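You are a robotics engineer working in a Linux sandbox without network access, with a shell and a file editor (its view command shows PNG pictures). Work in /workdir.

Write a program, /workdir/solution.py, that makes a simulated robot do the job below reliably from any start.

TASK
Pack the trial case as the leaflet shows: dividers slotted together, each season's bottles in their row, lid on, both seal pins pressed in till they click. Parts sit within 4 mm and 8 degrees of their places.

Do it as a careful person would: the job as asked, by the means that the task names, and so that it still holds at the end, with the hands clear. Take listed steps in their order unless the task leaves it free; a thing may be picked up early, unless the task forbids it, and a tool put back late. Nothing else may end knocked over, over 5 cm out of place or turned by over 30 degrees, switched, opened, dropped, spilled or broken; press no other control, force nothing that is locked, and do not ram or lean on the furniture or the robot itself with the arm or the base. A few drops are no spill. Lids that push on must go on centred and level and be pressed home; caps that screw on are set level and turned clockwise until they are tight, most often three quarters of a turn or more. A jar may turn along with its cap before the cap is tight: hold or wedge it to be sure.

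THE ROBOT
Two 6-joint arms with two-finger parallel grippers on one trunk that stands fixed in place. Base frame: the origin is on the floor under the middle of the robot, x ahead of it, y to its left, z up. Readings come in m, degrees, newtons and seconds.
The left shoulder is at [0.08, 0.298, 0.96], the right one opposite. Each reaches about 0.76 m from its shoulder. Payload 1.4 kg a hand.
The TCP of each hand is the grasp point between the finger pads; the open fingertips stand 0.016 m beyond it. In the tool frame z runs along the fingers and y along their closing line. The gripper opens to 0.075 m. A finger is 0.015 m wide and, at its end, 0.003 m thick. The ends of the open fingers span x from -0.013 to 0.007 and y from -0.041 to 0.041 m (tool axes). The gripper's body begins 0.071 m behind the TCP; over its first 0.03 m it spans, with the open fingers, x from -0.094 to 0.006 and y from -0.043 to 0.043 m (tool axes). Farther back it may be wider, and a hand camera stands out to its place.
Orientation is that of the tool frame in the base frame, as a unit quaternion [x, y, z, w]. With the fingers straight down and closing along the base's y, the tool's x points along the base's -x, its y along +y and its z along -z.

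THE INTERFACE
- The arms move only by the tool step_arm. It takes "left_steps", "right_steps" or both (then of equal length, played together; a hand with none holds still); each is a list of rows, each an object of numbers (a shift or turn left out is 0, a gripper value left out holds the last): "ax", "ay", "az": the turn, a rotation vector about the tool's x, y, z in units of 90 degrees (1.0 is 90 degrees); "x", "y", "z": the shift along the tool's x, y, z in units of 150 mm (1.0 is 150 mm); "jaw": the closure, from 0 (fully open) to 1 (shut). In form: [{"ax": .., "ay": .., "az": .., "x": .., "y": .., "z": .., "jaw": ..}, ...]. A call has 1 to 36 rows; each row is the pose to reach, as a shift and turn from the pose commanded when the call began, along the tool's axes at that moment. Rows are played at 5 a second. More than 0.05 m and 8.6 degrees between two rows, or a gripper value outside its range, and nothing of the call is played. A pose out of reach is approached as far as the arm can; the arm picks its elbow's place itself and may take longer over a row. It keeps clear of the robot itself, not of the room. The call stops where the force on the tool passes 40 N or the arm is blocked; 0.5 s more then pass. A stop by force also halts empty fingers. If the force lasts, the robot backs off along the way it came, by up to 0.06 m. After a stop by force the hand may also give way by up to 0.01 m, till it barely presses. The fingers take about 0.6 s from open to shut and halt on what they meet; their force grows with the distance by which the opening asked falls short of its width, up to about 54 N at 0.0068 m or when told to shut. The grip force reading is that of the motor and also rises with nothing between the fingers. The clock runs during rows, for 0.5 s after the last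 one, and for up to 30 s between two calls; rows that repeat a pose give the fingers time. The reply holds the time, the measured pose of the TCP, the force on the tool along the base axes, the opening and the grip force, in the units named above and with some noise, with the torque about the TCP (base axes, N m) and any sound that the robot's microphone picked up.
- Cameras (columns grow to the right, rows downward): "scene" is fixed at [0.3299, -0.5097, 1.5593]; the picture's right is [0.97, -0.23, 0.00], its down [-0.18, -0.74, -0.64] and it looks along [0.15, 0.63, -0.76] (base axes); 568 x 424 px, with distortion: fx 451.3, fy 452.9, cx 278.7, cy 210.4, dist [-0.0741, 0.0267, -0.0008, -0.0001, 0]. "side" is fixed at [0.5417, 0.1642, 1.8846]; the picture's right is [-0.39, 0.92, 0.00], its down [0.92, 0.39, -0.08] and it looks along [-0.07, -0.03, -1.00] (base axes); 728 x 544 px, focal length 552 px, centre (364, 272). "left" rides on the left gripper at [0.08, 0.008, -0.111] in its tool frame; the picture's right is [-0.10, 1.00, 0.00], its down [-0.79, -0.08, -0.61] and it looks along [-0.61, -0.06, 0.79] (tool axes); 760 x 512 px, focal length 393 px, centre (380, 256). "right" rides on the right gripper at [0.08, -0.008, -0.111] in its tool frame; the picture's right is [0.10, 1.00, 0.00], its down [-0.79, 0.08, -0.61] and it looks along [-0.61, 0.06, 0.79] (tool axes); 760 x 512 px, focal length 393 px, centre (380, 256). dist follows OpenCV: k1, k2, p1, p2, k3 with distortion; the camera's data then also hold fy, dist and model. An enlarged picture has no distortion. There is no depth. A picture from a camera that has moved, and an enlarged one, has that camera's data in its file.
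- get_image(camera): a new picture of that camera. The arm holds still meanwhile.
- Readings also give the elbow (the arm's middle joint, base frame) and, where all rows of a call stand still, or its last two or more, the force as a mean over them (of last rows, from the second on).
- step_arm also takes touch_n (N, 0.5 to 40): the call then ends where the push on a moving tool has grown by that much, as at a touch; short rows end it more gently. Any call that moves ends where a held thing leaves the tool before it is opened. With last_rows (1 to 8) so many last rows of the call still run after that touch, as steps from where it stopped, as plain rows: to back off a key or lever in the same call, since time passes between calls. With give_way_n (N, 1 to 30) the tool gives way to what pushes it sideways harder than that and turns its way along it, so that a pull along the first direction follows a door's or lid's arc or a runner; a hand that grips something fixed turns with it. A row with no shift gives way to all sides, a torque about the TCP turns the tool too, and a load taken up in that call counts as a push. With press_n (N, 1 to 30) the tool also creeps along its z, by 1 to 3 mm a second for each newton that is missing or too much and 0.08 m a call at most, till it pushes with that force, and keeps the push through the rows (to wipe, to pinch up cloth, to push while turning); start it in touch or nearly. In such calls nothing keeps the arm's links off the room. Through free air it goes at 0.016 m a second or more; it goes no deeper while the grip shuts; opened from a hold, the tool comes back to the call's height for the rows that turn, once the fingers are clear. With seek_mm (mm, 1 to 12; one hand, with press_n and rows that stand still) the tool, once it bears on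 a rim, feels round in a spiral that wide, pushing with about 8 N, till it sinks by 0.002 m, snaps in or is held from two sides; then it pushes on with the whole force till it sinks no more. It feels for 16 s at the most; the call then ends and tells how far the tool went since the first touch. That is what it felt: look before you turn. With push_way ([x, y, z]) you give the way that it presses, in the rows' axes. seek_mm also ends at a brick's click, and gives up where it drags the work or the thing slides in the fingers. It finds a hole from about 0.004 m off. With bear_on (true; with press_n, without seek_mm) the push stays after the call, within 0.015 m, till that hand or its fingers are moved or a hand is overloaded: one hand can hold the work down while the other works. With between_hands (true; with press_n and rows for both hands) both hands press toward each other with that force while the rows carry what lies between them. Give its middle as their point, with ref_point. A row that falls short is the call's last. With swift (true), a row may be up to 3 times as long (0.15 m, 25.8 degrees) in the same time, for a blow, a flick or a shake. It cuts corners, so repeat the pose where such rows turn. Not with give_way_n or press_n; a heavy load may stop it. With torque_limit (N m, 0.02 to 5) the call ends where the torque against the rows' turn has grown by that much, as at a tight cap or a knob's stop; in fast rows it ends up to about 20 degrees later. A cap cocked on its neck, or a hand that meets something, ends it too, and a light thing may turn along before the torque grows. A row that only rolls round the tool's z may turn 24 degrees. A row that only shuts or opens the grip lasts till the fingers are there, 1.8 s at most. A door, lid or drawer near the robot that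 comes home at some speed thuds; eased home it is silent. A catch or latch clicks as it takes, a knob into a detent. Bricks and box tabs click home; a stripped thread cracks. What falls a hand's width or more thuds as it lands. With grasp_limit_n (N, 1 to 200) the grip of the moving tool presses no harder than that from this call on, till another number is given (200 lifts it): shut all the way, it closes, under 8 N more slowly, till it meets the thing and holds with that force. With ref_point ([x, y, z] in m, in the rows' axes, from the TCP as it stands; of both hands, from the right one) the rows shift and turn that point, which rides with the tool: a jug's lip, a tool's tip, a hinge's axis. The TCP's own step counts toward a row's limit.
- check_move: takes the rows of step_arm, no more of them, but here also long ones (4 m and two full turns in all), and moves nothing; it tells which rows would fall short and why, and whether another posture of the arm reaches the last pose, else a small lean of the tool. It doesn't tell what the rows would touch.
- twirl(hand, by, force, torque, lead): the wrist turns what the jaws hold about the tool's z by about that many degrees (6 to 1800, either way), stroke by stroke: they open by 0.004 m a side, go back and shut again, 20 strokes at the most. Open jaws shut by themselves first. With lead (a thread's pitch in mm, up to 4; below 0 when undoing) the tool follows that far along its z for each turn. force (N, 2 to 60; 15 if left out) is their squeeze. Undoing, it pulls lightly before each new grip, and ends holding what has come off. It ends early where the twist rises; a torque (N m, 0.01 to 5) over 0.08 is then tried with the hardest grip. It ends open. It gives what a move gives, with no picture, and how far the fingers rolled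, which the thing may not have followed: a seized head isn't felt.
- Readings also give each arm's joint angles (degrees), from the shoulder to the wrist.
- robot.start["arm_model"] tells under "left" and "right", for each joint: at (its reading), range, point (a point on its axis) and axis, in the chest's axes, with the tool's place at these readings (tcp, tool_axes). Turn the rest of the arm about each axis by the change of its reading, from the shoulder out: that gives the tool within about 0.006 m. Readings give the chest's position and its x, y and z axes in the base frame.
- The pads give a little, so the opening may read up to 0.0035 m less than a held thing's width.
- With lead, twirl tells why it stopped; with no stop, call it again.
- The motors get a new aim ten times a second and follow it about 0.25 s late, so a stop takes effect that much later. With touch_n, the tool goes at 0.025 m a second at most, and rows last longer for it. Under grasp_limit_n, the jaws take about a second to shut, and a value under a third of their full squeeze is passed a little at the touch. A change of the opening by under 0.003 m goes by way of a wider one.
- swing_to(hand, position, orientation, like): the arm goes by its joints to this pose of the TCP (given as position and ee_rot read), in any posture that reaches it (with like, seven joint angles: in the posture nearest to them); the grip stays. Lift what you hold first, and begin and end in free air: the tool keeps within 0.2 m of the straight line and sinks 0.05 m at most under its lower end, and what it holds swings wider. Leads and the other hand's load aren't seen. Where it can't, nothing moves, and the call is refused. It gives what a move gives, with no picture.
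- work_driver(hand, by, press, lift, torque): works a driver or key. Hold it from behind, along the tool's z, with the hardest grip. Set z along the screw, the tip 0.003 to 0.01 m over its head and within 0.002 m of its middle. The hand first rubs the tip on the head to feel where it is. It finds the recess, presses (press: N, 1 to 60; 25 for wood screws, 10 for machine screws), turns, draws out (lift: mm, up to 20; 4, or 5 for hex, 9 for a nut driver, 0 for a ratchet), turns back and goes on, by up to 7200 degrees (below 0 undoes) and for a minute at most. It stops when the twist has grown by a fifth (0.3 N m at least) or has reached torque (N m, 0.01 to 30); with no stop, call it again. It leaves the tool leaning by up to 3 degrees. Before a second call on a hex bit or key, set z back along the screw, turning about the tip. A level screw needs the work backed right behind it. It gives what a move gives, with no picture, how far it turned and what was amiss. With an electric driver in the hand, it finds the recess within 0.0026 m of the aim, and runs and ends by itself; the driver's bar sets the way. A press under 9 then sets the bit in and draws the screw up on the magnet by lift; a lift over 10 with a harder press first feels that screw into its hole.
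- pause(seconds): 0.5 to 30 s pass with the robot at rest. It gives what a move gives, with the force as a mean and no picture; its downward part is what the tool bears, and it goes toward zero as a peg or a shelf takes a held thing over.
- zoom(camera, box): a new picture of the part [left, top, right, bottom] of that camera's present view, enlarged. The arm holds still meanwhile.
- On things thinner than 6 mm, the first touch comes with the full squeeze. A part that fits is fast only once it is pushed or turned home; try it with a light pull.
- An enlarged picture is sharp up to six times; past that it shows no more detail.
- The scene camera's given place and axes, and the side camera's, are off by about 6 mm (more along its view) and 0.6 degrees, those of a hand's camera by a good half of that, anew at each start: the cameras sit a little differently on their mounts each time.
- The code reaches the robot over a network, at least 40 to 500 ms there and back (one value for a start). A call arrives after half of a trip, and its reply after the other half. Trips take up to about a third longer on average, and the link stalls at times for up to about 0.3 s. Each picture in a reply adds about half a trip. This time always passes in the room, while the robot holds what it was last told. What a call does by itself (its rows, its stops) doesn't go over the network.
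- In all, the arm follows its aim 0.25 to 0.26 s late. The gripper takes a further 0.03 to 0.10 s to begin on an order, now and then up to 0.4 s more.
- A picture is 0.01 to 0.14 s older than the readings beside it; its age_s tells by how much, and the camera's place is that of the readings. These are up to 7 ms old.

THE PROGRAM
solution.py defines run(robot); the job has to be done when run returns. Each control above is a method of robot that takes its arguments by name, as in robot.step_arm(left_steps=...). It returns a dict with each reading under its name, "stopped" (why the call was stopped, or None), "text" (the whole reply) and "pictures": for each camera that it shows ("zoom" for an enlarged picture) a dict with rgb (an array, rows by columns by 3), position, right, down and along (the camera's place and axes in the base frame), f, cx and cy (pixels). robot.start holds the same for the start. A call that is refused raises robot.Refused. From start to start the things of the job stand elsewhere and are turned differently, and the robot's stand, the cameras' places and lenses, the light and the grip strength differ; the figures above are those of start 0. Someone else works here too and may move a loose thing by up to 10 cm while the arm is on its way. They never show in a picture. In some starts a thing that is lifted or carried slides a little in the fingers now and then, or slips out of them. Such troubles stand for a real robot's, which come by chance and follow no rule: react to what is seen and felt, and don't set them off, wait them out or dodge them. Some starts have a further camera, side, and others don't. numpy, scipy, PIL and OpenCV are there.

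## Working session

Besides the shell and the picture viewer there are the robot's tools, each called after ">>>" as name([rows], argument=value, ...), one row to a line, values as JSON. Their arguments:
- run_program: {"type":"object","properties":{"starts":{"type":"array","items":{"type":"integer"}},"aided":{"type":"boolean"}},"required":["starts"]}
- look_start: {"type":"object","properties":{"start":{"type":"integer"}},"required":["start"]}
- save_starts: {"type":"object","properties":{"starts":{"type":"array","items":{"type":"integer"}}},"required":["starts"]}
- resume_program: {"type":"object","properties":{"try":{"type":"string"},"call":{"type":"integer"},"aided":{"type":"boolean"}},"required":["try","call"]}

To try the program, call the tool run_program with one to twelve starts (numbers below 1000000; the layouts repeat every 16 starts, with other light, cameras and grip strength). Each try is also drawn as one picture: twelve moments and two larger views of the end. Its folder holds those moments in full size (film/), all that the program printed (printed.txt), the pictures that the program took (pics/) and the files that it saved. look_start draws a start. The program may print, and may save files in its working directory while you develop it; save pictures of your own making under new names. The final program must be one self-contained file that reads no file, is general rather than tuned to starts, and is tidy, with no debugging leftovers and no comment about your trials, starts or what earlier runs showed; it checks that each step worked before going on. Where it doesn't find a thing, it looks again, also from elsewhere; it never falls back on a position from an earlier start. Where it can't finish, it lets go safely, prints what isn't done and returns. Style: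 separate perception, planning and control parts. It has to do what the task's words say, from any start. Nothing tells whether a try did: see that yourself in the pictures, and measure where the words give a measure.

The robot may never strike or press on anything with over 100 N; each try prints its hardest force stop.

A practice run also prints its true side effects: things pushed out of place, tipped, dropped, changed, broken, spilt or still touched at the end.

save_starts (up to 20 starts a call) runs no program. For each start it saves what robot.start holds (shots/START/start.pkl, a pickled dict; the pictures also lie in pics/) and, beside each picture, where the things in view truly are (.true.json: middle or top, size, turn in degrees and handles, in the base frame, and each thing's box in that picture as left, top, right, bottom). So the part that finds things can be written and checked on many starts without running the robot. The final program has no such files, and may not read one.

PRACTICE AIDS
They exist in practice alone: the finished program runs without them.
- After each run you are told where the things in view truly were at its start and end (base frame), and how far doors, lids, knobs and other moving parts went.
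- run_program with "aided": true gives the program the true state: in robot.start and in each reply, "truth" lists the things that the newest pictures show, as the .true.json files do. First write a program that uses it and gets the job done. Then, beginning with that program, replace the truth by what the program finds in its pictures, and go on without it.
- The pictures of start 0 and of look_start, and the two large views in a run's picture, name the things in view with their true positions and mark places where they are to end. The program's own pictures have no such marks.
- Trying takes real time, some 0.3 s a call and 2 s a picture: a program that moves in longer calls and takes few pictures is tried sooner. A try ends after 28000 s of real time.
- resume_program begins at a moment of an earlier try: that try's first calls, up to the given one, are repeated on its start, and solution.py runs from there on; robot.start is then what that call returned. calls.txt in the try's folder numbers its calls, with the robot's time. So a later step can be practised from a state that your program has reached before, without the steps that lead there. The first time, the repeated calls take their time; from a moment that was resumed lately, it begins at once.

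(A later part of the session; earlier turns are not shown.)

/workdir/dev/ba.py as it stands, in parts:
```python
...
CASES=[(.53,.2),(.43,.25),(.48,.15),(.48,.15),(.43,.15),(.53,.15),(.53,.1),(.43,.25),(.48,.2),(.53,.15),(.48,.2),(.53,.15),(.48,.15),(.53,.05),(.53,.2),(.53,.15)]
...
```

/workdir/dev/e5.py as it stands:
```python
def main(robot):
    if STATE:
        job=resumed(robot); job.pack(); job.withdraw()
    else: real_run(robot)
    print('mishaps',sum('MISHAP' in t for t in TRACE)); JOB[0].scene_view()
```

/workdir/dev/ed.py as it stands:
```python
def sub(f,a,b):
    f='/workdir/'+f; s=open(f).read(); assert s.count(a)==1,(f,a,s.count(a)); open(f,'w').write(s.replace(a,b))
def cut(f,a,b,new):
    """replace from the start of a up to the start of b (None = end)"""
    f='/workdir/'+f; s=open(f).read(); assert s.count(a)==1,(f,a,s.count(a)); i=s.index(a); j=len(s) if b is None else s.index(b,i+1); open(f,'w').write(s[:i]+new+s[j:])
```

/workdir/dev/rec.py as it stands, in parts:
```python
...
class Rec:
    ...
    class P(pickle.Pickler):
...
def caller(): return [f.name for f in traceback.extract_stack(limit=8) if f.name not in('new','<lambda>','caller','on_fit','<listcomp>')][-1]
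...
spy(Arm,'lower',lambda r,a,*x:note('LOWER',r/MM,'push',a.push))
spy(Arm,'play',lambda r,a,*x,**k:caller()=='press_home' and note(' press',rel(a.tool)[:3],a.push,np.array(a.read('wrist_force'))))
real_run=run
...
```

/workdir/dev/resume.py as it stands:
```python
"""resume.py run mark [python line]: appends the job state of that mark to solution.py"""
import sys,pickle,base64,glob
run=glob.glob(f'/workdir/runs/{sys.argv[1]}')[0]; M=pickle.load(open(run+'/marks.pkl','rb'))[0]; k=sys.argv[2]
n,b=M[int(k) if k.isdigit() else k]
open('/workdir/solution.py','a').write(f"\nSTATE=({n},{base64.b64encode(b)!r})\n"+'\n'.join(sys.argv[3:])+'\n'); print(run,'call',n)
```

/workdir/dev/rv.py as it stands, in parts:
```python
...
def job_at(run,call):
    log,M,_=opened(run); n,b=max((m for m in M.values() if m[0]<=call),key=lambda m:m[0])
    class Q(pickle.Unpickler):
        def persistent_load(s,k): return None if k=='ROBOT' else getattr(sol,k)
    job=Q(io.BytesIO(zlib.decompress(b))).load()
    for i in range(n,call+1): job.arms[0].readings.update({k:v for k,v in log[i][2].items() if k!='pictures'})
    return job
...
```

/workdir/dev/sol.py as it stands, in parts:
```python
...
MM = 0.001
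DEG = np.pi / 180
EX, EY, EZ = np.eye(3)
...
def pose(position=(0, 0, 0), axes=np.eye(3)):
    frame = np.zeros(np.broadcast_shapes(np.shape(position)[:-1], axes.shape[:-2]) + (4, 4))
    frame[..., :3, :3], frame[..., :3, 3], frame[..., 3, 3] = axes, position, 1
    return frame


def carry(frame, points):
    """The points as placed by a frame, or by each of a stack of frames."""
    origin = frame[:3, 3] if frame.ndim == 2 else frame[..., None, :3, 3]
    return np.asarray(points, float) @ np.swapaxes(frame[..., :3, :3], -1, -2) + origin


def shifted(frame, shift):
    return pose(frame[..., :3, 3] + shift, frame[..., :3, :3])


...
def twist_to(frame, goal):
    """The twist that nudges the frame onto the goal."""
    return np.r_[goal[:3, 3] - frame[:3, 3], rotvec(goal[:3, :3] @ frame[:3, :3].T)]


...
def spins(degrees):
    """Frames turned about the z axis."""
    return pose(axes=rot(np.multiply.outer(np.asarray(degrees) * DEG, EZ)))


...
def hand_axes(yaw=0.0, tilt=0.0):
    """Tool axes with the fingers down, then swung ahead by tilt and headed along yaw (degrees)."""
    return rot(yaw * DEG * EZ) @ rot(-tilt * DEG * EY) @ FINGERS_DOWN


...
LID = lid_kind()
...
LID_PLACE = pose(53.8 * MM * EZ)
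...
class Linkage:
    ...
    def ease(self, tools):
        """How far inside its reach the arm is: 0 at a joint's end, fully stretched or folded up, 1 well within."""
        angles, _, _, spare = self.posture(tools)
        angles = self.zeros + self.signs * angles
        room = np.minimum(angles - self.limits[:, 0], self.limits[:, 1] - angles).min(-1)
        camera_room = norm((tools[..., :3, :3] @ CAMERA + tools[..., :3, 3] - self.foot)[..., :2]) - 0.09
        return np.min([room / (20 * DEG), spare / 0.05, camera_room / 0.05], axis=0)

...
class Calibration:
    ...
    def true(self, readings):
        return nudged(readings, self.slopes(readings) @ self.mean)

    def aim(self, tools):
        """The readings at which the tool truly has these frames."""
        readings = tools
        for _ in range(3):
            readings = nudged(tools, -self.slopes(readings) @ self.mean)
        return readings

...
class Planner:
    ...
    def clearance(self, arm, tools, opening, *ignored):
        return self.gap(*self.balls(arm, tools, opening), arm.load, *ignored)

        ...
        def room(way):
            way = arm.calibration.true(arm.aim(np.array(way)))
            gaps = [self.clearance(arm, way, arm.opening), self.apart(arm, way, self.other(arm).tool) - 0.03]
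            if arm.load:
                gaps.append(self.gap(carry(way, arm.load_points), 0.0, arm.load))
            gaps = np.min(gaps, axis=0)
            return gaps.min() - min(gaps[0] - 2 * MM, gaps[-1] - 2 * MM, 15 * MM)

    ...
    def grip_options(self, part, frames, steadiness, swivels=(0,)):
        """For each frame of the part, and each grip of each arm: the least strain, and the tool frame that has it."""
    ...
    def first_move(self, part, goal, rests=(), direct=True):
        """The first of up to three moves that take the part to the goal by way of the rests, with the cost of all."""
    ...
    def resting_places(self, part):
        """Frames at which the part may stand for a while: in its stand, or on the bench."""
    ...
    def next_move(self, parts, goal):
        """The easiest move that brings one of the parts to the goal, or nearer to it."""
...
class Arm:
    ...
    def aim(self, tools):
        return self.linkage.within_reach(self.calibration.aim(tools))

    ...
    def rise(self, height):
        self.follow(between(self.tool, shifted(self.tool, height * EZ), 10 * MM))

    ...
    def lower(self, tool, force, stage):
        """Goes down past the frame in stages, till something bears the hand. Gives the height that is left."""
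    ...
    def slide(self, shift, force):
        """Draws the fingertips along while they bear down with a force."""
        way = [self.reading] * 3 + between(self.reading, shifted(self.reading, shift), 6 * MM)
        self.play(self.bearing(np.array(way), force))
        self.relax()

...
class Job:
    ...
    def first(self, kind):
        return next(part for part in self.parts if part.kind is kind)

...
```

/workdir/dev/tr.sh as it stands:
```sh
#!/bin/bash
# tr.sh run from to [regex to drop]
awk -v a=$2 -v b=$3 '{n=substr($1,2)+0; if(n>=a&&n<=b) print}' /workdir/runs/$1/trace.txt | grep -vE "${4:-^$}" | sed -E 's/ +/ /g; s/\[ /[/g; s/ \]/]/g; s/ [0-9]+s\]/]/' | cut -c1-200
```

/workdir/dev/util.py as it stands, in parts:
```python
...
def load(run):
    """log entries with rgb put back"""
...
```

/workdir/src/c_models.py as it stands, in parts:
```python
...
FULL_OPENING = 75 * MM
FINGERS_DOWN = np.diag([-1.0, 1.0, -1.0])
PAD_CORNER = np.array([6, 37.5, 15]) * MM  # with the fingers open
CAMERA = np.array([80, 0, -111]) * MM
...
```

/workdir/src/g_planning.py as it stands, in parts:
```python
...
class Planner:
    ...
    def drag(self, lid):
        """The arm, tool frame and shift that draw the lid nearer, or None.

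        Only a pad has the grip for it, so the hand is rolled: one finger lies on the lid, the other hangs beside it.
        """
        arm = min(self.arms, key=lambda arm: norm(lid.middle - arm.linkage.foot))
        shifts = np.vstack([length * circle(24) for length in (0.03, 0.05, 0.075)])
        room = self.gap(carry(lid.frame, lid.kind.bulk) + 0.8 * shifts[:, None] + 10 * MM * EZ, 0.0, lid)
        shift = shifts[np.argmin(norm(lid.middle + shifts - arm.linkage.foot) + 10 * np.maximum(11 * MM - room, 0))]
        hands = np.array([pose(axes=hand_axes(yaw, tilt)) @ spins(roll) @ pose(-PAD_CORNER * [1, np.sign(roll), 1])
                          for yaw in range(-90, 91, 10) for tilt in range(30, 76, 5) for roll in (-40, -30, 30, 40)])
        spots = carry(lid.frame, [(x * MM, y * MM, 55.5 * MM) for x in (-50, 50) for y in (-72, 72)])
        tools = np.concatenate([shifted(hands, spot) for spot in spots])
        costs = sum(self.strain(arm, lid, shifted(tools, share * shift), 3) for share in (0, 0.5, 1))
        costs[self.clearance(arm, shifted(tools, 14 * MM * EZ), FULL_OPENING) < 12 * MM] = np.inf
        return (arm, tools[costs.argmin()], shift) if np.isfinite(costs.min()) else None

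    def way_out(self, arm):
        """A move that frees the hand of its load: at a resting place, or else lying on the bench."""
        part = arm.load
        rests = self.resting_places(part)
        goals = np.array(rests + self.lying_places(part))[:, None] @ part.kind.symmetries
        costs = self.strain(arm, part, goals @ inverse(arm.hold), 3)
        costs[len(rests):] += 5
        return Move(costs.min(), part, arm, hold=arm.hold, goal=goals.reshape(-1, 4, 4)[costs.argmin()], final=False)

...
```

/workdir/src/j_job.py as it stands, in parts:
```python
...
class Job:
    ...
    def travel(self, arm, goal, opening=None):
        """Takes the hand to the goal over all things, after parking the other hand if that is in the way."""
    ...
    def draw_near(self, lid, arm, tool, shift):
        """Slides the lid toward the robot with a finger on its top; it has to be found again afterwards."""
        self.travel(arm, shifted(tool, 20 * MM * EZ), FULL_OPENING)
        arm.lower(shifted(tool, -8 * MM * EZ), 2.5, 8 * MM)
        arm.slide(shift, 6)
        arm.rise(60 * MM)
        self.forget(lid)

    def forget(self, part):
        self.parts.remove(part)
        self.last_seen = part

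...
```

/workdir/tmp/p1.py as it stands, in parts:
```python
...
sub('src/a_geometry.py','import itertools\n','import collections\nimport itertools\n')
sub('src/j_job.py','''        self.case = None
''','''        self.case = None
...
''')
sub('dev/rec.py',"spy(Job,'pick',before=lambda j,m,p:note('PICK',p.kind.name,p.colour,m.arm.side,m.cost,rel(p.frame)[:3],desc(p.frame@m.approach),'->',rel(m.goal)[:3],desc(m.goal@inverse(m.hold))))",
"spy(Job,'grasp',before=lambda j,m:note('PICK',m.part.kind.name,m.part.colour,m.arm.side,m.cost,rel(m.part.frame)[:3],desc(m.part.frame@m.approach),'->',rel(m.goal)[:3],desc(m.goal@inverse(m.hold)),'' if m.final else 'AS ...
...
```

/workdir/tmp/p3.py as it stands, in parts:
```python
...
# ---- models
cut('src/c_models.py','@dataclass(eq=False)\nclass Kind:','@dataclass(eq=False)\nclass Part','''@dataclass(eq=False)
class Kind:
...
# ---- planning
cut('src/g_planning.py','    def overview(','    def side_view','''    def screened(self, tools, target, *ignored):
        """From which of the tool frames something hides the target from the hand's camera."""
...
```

```bash
cd /workdir && dev/tr.sh 019_start14 0 600 " go |cam |STOP|MARK" | cut -c1-110; cd dev; python3 - <<'E'
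from ba import *
for r in ('019_start14','017_start14','018_start14'):
  log=pickle.load(open(f'/workdir/runs/{r}/log.pkl','rb'))
  for i,(n,k,d) in enumerate(log[:60]):
    if n=='step_arm' and (d['stopped'] or d['left_wrist_force'][2]>4): 
        row=k['left_steps'][-1]; print(r,i+483,len(k['left_steps']),np.round([row[c]*150 for c in 'xyz']),np.round([row['a'+c]*90 for c in 'xyz']),d['left_wrist_force'],d['left_torque'],bool(d['stopped']))
E
```

```text
[486] fit 0 where lid [0.2 -1.2 0. 0. 0. 0.7] sup 0.97 n 327 at [221.4 363.1 0. 0. 0. 23.1]
[493] LOWER 4.91 push 2.7
[494] MISHAP the left arm stopped in row 5 (left hand): the arm was blocked (hand on something outside); the c
[497] fit 1 where lid [0.4 -0. 0. 0. 0. -0.] sup 0.97 n 326 at [221.8 363. 0. 0. 0. 23.1]
[508] LOWER 2.64 push 4.6
[510] MISHAP the left arm stopped in row 12 (left hand): the arm was blocked (hand on something outside); the 
[513] fit 2 where lid [0.5 0.1 0. 0. 0. -0.1] sup 0.97 n 326 at [222.3 363.2 0. 0. 0. 23.]
[513] SKIP 65 30 0.0
[513] SKIP 65 45 0.0
[513] SKIP 72 35 -0.01
[521] LOWER 4.13 push 2.7
[522] MISHAP the left arm stopped in row 5 (left hand): the arm was blocked (hand on something outside); the c
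[525] fit 3 where lid [3.7 1.4 0. 0. 0. -1.3] sup 0.97 n 326 at [226. 364.5 0. 0. 0. 21.7]
[531] LOWER 4.2 push 3.8
[532] MISHAP the left arm stopped in row 5 (left hand): the arm was blocked (hand on something outside); the c
[535] fit 4 where lid [0.2 0.2 0. 0. 0. 0.1] sup 0.97 n 326 at [226.2 364.7 0. 0. 0. 21.7]
[535] real 87.04 cpu 2.84
019_start14 494 5 [58. 37. 21.] [-5.  8. -1.] [5.6, 4.9, -2.5] [0.02, -0.09, -0.02] True
019_start14 508 3 [5. 7. 2.] [-0.  0.  0.] [0.8, 1.0, 4.6] [0.1, 0.13, 0.07] False
019_start14 509 4 [18. 27. 14.] [-4.  3. -0.] [-6.9, -3.1, 12.2] [0.07, 0.39, 0.14] False
019_start14 510 12 [  9.  15. -22.] [ 0. -0. -0.] [1.6, -0.2, 0.4] [0.03, -0.11, -0.01] True
019_start14 522 5 [38. 44. 10.] [-7.  6. -1.] [1.9, 1.3, -0.1] [0.02, -0.12, -0.02] True
019_start14 532 5 [ 66. -22.   5.] [3. 9. 2.] [6.4, -0.1, -1.6] [0.05, -0.07, 0.0] True
017_start14 496 4 [ -7. -42.  10.] [ 6. -2. -4.] [-2.9, -0.2, 6.7] [-0.05, -0.18, -0.03] False
017_start14 517 4 [17. -8.  5.] [ 0.  2. -1.] [-2.8, -0.8, 7.1] [0.11, -0.19, 0.07] False
017_start14 536 5 [ 68. -17.  13.] [ 1.  7. -8.] [6.0, 4.1, -1.0] [0.03, -0.16, -0.06] True
```

```bash
cd /workdir/dev && export OMP_NUM_THREADS=1 && python3 - <<'E'
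from rv import *
log=pickle.load(open(f'/workdir/runs/019_start14/log.pkl','rb')); print((np.array(log[27][2]['left_position'])-log[26][2]['left_position'])/MM)
job=job_at('014_start14',486); lid=job.first(LID); P=job.planner; arm=job.arms[0]; shift=np.array([-.072,-.019,0])
for w in (45,55,65):
  for tilt,roll in ((55,60),(60,50),(60,60),(60,75),(55,90),(65,40),(65,60)):
    res=[]
    for s in (-1,1):
      H=np.array([pose(axes=hand_axes(y,tilt))@spins(s*roll)@pose(-np.array([6,s*w/2,15])*MM) for y in range(-30,71,10)])
      for spot in [(-62,-85),(-62,85),(-62,0),(-45,-85),(-45,85)]:
        T=shifted(H,carry(lid.frame,np.r_[spot,55.5]*MM)); room=np.min([P.clearance(arm,shifted(T,k*shift),w*MM,lid) for k in (0,.5,1)],0); own=P.clearance(arm,shifted(T,.012*EZ),w*MM); e=arm.linkage.ease(arm.calibration.aim(T))
        v=np.minimum(np.minimum(room,own*1.5),e*.04); i=v.argmax(); res.append((round(v[i]/MM,1),round(room[i]/MM),round(own[i]/MM),round(e[i],1),s,spot,-30+10*i))
    print(w,tilt,roll,'ratio %.2f'%(np.tan(tilt*DEG)*np.sin(roll*DEG)),*max(res))
E
```

```text
[-7.9 -1.6  6.9]
45 55 60 ratio 1.24 18.0 23 12 0.7 -1 (-62, 85) 20
45 60 50 ratio 1.33 18.0 26 12 0.6 1 (-62, 85) -20
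45 60 60 ratio 1.50 18.0 21 12 0.7 1 (-62, 85) -20
45 60 75 ratio 1.67 16.8 17 11 0.9 1 (-62, 85) -10
45 55 90 ratio 1.43 18.0 18 12 1.3 -1 (-62, 85) 30
45 65 40 ratio 1.38 18.0 30 12 0.7 1 (-62, 85) -20
45 65 60 ratio 1.86 18.0 20 12 1.4 1 (-62, -85) -10
55 55 60 ratio 1.24 16.4 16 12 0.8 -1 (-62, 85) 20
55 60 50 ratio 1.33 18.0 19 12 1.0 1 (-62, -85) -20
55 60 60 ratio 1.50 14.0 14 12 1.3 1 (-62, -85) -10
55 60 75 ratio 1.67 9.0 9 12 1.4 1 (-62, -85) 0
55 55 90 ratio 1.43 10.0 10 12 0.7 -1 (-62, 85) 10
55 65 40 ratio 1.38 18.0 23 12 0.8 1 (-62, 85) -20
55 65 60 ratio 1.86 12.0 12 12 1.5 1 (-62, -85) -10
65 55 60 ratio 1.24 9.3 9 12 1.0 1 (-62, -85) -20
65 60 50 ratio 1.33 12.4 12 12 1.1 1 (-62, -85) -20
65 60 60 ratio 1.50 6.5 7 12 1.2 1 (-62, -85) -20
65 60 75 ratio 1.67 0.6 1 12 1.4 1 (-62, -85) -10
65 55 90 ratio 1.43 1.8 2 12 0.2 -1 (-62, 85) 0
65 65 40 ratio 1.38 17.9 18 12 0.6 1 (-62, -85) 30
65 65 60 ratio 1.86 4.1 4 12 1.3 1 (-62, -85) -20
```

```bash
cd /workdir/dev && export OMP_NUM_THREADS=1 && python3 - <<'E'
from ed import *
sub('src/c_models.py',"PAD_CORNER = np.array([6, 37.5, 15]) * MM  # with the fingers open","DRAG_OPENING = 50 * MM\nPAD_CORNER = np.array([6 * MM, DRAG_OPENING / 2, 15 * MM])")
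P='src/g_planning.py'
cut(P,"                          for yaw in range(-90, 91, 10) for tilt in range(30","    def way_out",'''                          for yaw in range(-90, 91, 10) for tilt in (60, 65) for roll in (-70, -55, 55, 70)])
        spots = carry(lid.frame, [(x * MM, y * MM, 55.5 * MM) for x in (-58, 58) for y in (-82, 82)])
        tools = np.concatenate([shifted(hands, spot) for spot in spots])
        margins = [1.5 * self.clearance(arm, shifted(tools, 12 * MM * EZ), DRAG_OPENING)]
        for way in (shifted(tools, share * shift) for share in (0, 0.5, 1)):
            margins += [self.clearance(arm, way, DRAG_OPENING, lid), 0.025 * arm.linkage.ease(arm.calibration.aim(way))]
        margins = np.min(margins, axis=0)
        return (arm, tools[margins.argmax()], shift) if margins.max() > 6 * MM else None

''')
J='src/j_job.py'
cut(J,"        self.travel(arm, shifted(tool, 20 * MM * EZ), FULL_OPENING)","    def forget(",'''        self.travel(arm, shifted(tool, 20 * MM * EZ), DRAG_OPENING)
        self.forget(lid)
        arm.lower(shifted(tool, -8 * MM * EZ), 2.5, 8 * MM)
        arm.slide(shift, 5.5)
        arm.rise(60 * MM)

''')
sub('dev/rec.py',"caller()=='press_home'","caller() in('press_home','slide')")
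E
./build.sh dev/rec.py dev/e5.py; python3 resume.py 014_start14 18 "spy(Job,'draw_near',before=lambda *a:1/(sum('SLID ' in t for t in TRACE)<3))"
```

```text
/workdir/runs/014_start14 call 483
```

>>> resume_program(try="runs/014_start14", call=483, aided=true)

```text
start 14: the program ran to its end; ended at 1152 s after 59 calls; force stops 0; side effects: none; picture: runs/020_start14/film.png
truly, at the start (base frame, m): long divider middle [0.493, 0.49, 0.774], turned -90.0 degrees; long divider middle [0.529, 0.49, 0.774], turned -90.0 degrees; short divider middle [0.385, 0.49, 0.774], turned -90.0 degrees; short divider middle [0.421, 0.49, 0.774], turned -90.0 degrees; short divider middle [0.457, 0.49, 0.774], turned -90.0 degrees; spring feed bottle middle [0.477, -0.357, 0.789], turned 108.0 degrees; spring feed bottle middle [0.489, -0.002, 0.789], turned -140.0 degrees; spring feed bottle middle [0.378, 0.381, 0.789], turned 65.0 degrees; summer feed bottle middle [0.499, -0.165, 0.789], turned 168.0 degrees; summer feed bottle middle [0.402, -0.23, 0.789], turned -157.0 degrees; summer feed bottle middle [0.662, -0.154, 0.789], turned 78.0 degrees; autumn feed bottle middle [0.485, -0.077, 0.789], turned 43.0 degrees; autumn feed bottle middle [0.576, -0.276, 0.789], turned -108.0 degrees; autumn feed bottle middle [0.374, 0.049, 0.789], turned 131.0 degrees; winter feed bottle middle [0.637, 0.006, 0.789], turned -53.0 degrees; winter feed bottle middle [0.371, -0.061, 0.789], turned -99.0 degrees
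truly, at the end (base frame, m): long divider middle [0.554, 0.201, 0.772], turned 90.0 degrees; long divider middle [0.508, 0.201, 0.772], turned 90.0 degrees; short divider middle [0.531, 0.154, 0.772], turned 180.0 degrees; short divider middle [0.532, 0.201, 0.772], turned -180.0 degrees; short divider middle [0.532, 0.247, 0.772], turned 180.0 degrees; spring feed bottle middle [0.487, 0.27, 0.793], turned -177.0 degrees; spring feed bottle middle [0.533, 0.269, 0.793], turned -124.0 degrees; spring feed bottle middle [0.578, 0.268, 0.793], turned 50.0 degrees; summer feed bottle middle [0.533, 0.224, 0.793], turned -87.0 degrees; summer feed bottle middle [0.578, 0.223, 0.793], turned -67.0 degrees; summer feed bottle middle [0.486, 0.225, 0.793], turned 108.0 degrees; autumn feed bottle middle [0.533, 0.178, 0.793], turned 133.0 degrees; autumn feed bottle middle [0.485, 0.177, 0.793], turned -63.0 degrees; autumn feed bottle middle [0.578, 0.176, 0.793], turned 176.0 degrees; winter feed bottle middle [0.485, 0.131, 0.793], turned -37.0 degrees; winter feed bottle middle [0.578, 0.131, 0.793], turned -54.0 degrees
ZeroDivisionError: division by zero
```

```bash
cd /workdir && dev/tr.sh 020_start14 0 9999 " go |cam |fit |MARK|colour|fingers|rock" | head -70
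```

```text
[491] LOWER 1.65 push 3.6
[491] SLIDE h-43 t59 [177.2 251.8 41.9]
[492] press [110.6 234.3 40.3] 2.0 [3.4 1. 2.]
[493] SLID [-72.4 -19.4 0.] [111.5 234.6 42.1]
[514] outline lid [724.6 537.4 740.] [0. 0. 6.8] [-0. -0. 0. 0. 0. -0.] sup 0.89 n 745
[521] LOWER 1.79 push 4.6
[521] SLIDE h-54 t58 [110.3 239.4 42.]
[522] press [44. 222.9 40.8] 2.9 [2.9 -0.3 2.9]
[523] SLID [-72.4 -19.4 0.] [44.8 224.3 42.3]
[528] outline lid [678.1 510.5 740.] [0. 0. 175.1] [-0. -0. 0. 0. 0. 0.] sup 0.84 n 585
[535] LOWER 5.33 push 3.0
[535] SLIDE h31 t60 [67.7 418.9 45.6]
[536] press [32.5 364.3 45.] 4.1 [1.3 2.1 4.1]
[537] SLID [-37.5 -65. 0.] [32.5 365. 46.2]
[542] outline lid [658.1 464.1 740.] [0. 0. 3.] [0. -0. 0. 0. 0. -0.] sup 0.94 n 529
[542] Traceback (most recent call last):
 File "solution.py", line 2050, in run
 try: main(robot)
 ~~~~^^^^^^^
 File "solution.py", line 2060, in main
 job=resumed(robot); job.pack(); job.withdraw()
 ~~~~~~~~^^
 File "solution.py", line 1941, in pack
 self.advance()
 ~~~~~~~~~~~~^^
 File "solution.py", line 2015, in new
 r=old(*a,**k)
 File "solution.py", line 1907, in advance
 self.draw_near(part, *drag)
 ~~~~~~~~~~~~~~^^^^^^^^^^^^^
 File "solution.py", line 2014, in new
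 if before: before(*a,**k)
 ~~~~~~^^^^^^^^
 File "solution.py", line 2065, in <lambda>
 spy(Job,'draw_near',before=lambda *a:1/(sum('SLID ' in t for t in TRACE)<3))
 ~^^~~~~~~~~~~~~~~~~~~~~~~~~~~~~~~~~~~~
ZeroDivisionError: division by zero

[542] real 184.54 cpu 43.77
```

```bash
cd /workdir/dev && export OMP_NUM_THREADS=1 && python3 - <<'E'
from rv import *
job=job_at('014_start14',486); lid=job.first(LID); P=job.planner; arm=job.arms[0]; goal=job.case.frame@LID_PLACE
pc,_=P.grip_options(lid,[goal],3); print('place L',pc[0,:45].reshape(3,15)); print('place R',pc[0,45:].reshape(3,15))
for x,y,a in ((724.6,537.4,6.8),(678,510.5,175),(658,464,3)):
    lid.frame=pose((x*MM,y*MM,.74))@spins(a); c,_=P.grip_options(lid,[lid.frame],1,LID.swivels); print(c[0,:45].reshape(3,15)); m=P.first_move(lid,goal,P.resting_places(lid)); print(P.next_move([lid],goal).cost,m.cost,m.final,m.goal[:3,3]/MM)
E
```

```text
place L [[inf inf inf inf inf inf inf inf inf inf inf inf inf inf inf]
 [inf inf inf inf inf inf inf inf inf inf inf inf inf inf inf]
 [inf inf inf inf inf inf inf inf inf inf inf inf inf inf inf]]
place R [[inf inf inf inf inf inf inf inf inf inf inf inf inf inf inf]
 [inf inf inf inf inf inf inf inf inf inf inf inf inf inf 5.3]
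 [inf inf inf inf inf inf inf inf inf inf inf inf inf inf 4.8]]
[[inf inf inf inf inf inf inf inf inf inf inf inf inf inf 3.9]
 [inf inf inf inf inf inf inf inf inf inf inf inf inf inf 3.9]
 [inf inf inf inf inf inf inf inf inf inf inf inf inf inf 3.9]]
inf 12.388744541815948 False [380. -70. 740.]
[[inf inf inf inf inf inf inf inf inf inf 2.2 1.9 1.8 1.9 2.4]
 [inf inf inf inf inf inf inf inf inf 3.5 2.1 1.8 1.8 1.9 2.4]
 [inf inf inf inf inf inf inf inf inf 3.1 2.  1.8 1.8 2.  2.4]]
inf 9.971549718649488 False [380. -70. 740.]
[[inf inf inf inf inf inf inf inf inf 2.3 2.1 3.2 inf 3.8 3.6]
 [inf inf inf inf inf inf inf inf inf 2.3 2.3 inf inf inf 4. ]
 [inf inf inf inf inf inf inf inf inf 2.3 2.3 inf inf inf 4.7]]
inf 9.967165768383598 False [380. -70. 740.]
```

```bash
cd /workdir/dev && export OMP_NUM_THREADS=1 && cat t6.py fake.py | cut -c1-240; grep -h "PICK lid" ../runs/01[34]*/trace.txt | sed -E 's/ +/ /g' | cut -c1-120; grep -A12 "PICK lid" ../runs/014*/trace.txt | grep "SIGHT measure_hold" | sed -E 's/ +/ /g'; python3 - <<'E'
from rv import *
for r in sorted(glob.glob('/workdir/runs/014*')):
    s=int(r.split('start')[1]); job=job_at(os.path.basename(r),400); print(s,(job.case.frame[:2,3]-CASES[s%16])/MM,[twist_to(a.linkage.tool,a.calibration.true(a.linkage.tool))/U for a in job.arms])
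E
```

```text
from ba import *
import sys
def desc(a,T):
    R=T[:3,:3]; hd=np.cross(R[:,1],EZ); h=np.degrees(np.arctan2(hd[1],hd[0])); t=np.degrees(np.arctan2(R[:,2]@unit(hd),-R[2,2]))
    return f"h{h:.0f} t{t:.0f} e{a.linkage.ease(a.calibration.aim(T)):.1f}"
if __name__=='__main__':
  for s in SETS[int(sys.argv[1])::2] if len(sys.argv)<3 else map(int,sys.argv[2:]):
    job,views=world(s); P=job.planner; t=time.time(); out=[f'== {s}']; C=job.case.frame; job.parts.append(Part(HOLDER,C@pose((-.15,0,0))))
    P.ground=Delaunay([p.frame[:2,3] for p in job.parts]); job.shut_in=P.shut_in(job.case); rel=lambda T:((inverse(C)@T)[:3,3]/MM).round().astype(int)
    while job.open_steps():
        kind,col,G=job.open_steps()[0]; G=C@G
        e=job.early_move(); m=e or P.next_move([p for p in job.parts if p.kind is kind and p.colour==col and not p.packed],G); p=m.part
        if m.cost>99:
            p=next(p for p in job.parts if p.kind is kind and p.colour==col and not p.packed); out.append(f'FAIL {kind.name} {rel(p.frame)} {p.frame[:3,2].round(1)} {P.pick_strain(p)}'); p.frame=G; p.packed=True; continue
        kind=p.kind; o=kind.width+kind.slack
        if m.cost>4.5 or not m.final:
            out.append(f"{'EARLY ' if e else ''}{kind.name[:5]} {p.colour} {rel(p.frame)} {m.arm.side} {m.cost:.1f} pick {desc(m.arm,p.frame@m.approach)} c{P.clearance(m.arm,(p.frame@m.approach)[None],o,p)[0]/MM:.0f} place {desc(m.arm,m.goa
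        p.frame=m.goal; p.packed=m.final; job.shut_in.pop(p,None)
        if kind is PIN and m.final:
            m=P.first_move(p,G); out[0]+=f" seal {m.arm.side[0]} {m.cost:.1f} {desc(m.arm,p.frame@m.approach)} c{P.clearance(m.arm,(p.frame@m.approach)[None],o,p)[0]/MM:.0f}"
    print('\n'.join(out),f'{time.time()-t:.0f}s',flush=True)
"""dry run: ideal kinematic robot with frozen pictures"""
from ba import *
class Dry:
    class Refused(Exception): pass
    def __init__(s,n): s.start=shot(n); s.T={h:tool(s.start,h) for h in('left','right')}; s.w={h:.075 for h in s.T}; s.rows=0
    def step_arm(s,**k):
        for h in s.T:
            if h+'_steps' in k:
                last=np.eye(4)
                for r in k[h+'_steps']:
                    D=pose(np.array([r[a] for a in 'xyz'])*.15,rot(np.array([r['a'+a] for a in 'xyz'])*np.pi/2)); t=twist_to(last,D); last=D
                    assert norm(t[:3])<.05 and norm(t[3:])<8.6*DEG; s.rows+=1
                    if 'jaw' in r: s.w[h]=.075*(1-r['jaw'])
                s.T[h]=s.T[h]@D
        o={'stopped':None,'text':''}
        for h in s.T: o.update({h+'_position':s.T[h][:3,3],h+'_ee_rot':Rotation.from_matrix(s.T[h][:3,:3]).as_quat(),h+'_width':s.w[h]})
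        return o
    def get_image(s,camera): return s.start
if __name__=='__main__':
    for n in (1,13,0):
        r=Dry(n); job=Job(r); t=time.time()
        for a in job.arms: job.park(a)
        job.find_case()
        for a in job.arms:
            for T in job.planner.calibration_poses(a,job.case,7):
                job.travel(a,T); print(n,a.side,T[:3,3],(a.linkage.joints(T)/DEG).round(),r.rows)
            job.park(a)
        for v in job.look_around(): print(v.eye,v.pose[:3,2])
        print(r.rows,time.time()-t)
[588 1035s] PICK lid None left 7.02 [166.1 322.8 0. ] h56 t65 -> [-177.3 -292.3 0. ] h-90 t65 ASIDE
[616 1091s] PICK lid None left 2.56 [-175.4 -298.1 -0.1] h-90 t35 -> [ 0. 0. 53.8] h-90 t35 
[590 1035s] PICK lid None left 3.21 [193.2 406.9 0. ] h45 t45 -> [ 0. 0. 53.8] h-89 t45 
[470 937s] PICK lid None left 5.95 [220.1 359.7 0. ] h45 t60 -> [ 0. 0. 53.8] h-91 t60 
[489 865s] PICK lid None left 2.58 [208.7 414.5 0. ] h18 t45 -> [-0. 0. 53.8] h-90 t45 
[617 968s] PICK lid None left 4.98 [165.5 352.3 0. ] h-20 t55 -> [ 0. -0. 53.8] h-89 t55 
[478 816s] PICK lid None left 5.68 [170.3 367.6 0. ] h-10 t55 -> [ 0. 0. 53.8] h-90 t55 
[459 965s] PICK lid None left 6.5 [231.3 351.9 0. ] h-1 t65 -> [-0. 0. 53.8] h-90 t65 
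[471 998s] PICK lid None left 3.11 [194.8 341.2 0. ] h3 t50 -> [-0. 0. 53.8] h-90 t50 
[460 967s] PICK lid None left 2.07 [208.9 305.5 0. ] h15 t40 -> [-0. 0. 53.8] h-90 t40 
[518 1013s] PICK lid None left 4.86 [207.4 342.4 0. ] h29 t60 -> [ 0. 0. 53.8] h-90 t60 
[585 961s] PICK lid None left 5.32 [233.3 368.7 0. ] h12 t65 -> [ 0. 0. 53.8] h-90 t65 
../runs/014_start10/trace.txt-[482 1031s] SIGHT measure_hold lid [ -0.4 1.7 119.6 -0.5 0.9 -179.6]
../runs/014_start3/trace.txt-[471 998s] SIGHT measure_hold lid [ 0.3 3.9 115.2 -0.3 1.1 -179.7]
../runs/014_start5/trace.txt-[529 1046s] SIGHT measure_hold lid [ 1.5 -1.3 118. 0.6 0.8 -179.9]
../runs/014_start9/trace.txt-[597 992s] SIGHT measure_hold lid [ 3.4 4. 116.8 0.8 2.2 -178.7]
10 [ 5.3 -5.1] [array([ 5.4, -6.7, -0.6, -3. , -1.4,  2.9]), array([ 7.2, -2.6, -1.3,  0.4,  1.1,  3.7])]
14 [14.8 -0.1] [array([13.9, -4.7, -0.5, -2.1, -3. ,  0.8]), array([17.2,  0.1, -0.5, -1.6,  0.3, -0.3])]
15 [ 17.5 -10.3] [array([ 14.4, -14.5,  -0.6,  -1.4,  -4. ,   3.1]), array([16. , -7.3, -2.9,  0.9, -0.8, -0.5])]
3 [-13.   0.] [array([ -7.1, -10.3,  -2. ,  -3.2,   1. ,  -0.6]), array([-14.7,   3.8,  -2.1,   0.6,  -1. ,   1.5])]
5 [4.2 1.7] [array([ 5.7,  0.4, -0. ,  0.4, -1.2,  2.3]), array([ 4.5,  0.6, -1.4, -2.2, -2.4,  1. ])]
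9 [-5.5 -2.4] [array([-5. ,  2.7, -0.7, -0.5,  1.3, -5.2]), array([-8.4, -0.3, -1.8, -0.1, -1.9, -0.6])]
```

```bash
cd /workdir && cp -r src bak/src_$(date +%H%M) && wc -l src/*.py
```

```text
  156 src/a_geometry.py
   93 src/b_shapes.py
  267 src/c_models.py
  184 src/d_edges.py
  197 src/e_finding.py
  153 src/f_kinematics.py
  301 src/g_planning.py
  206 src/h_control.py
  397 src/j_job.py
 1954 total
```

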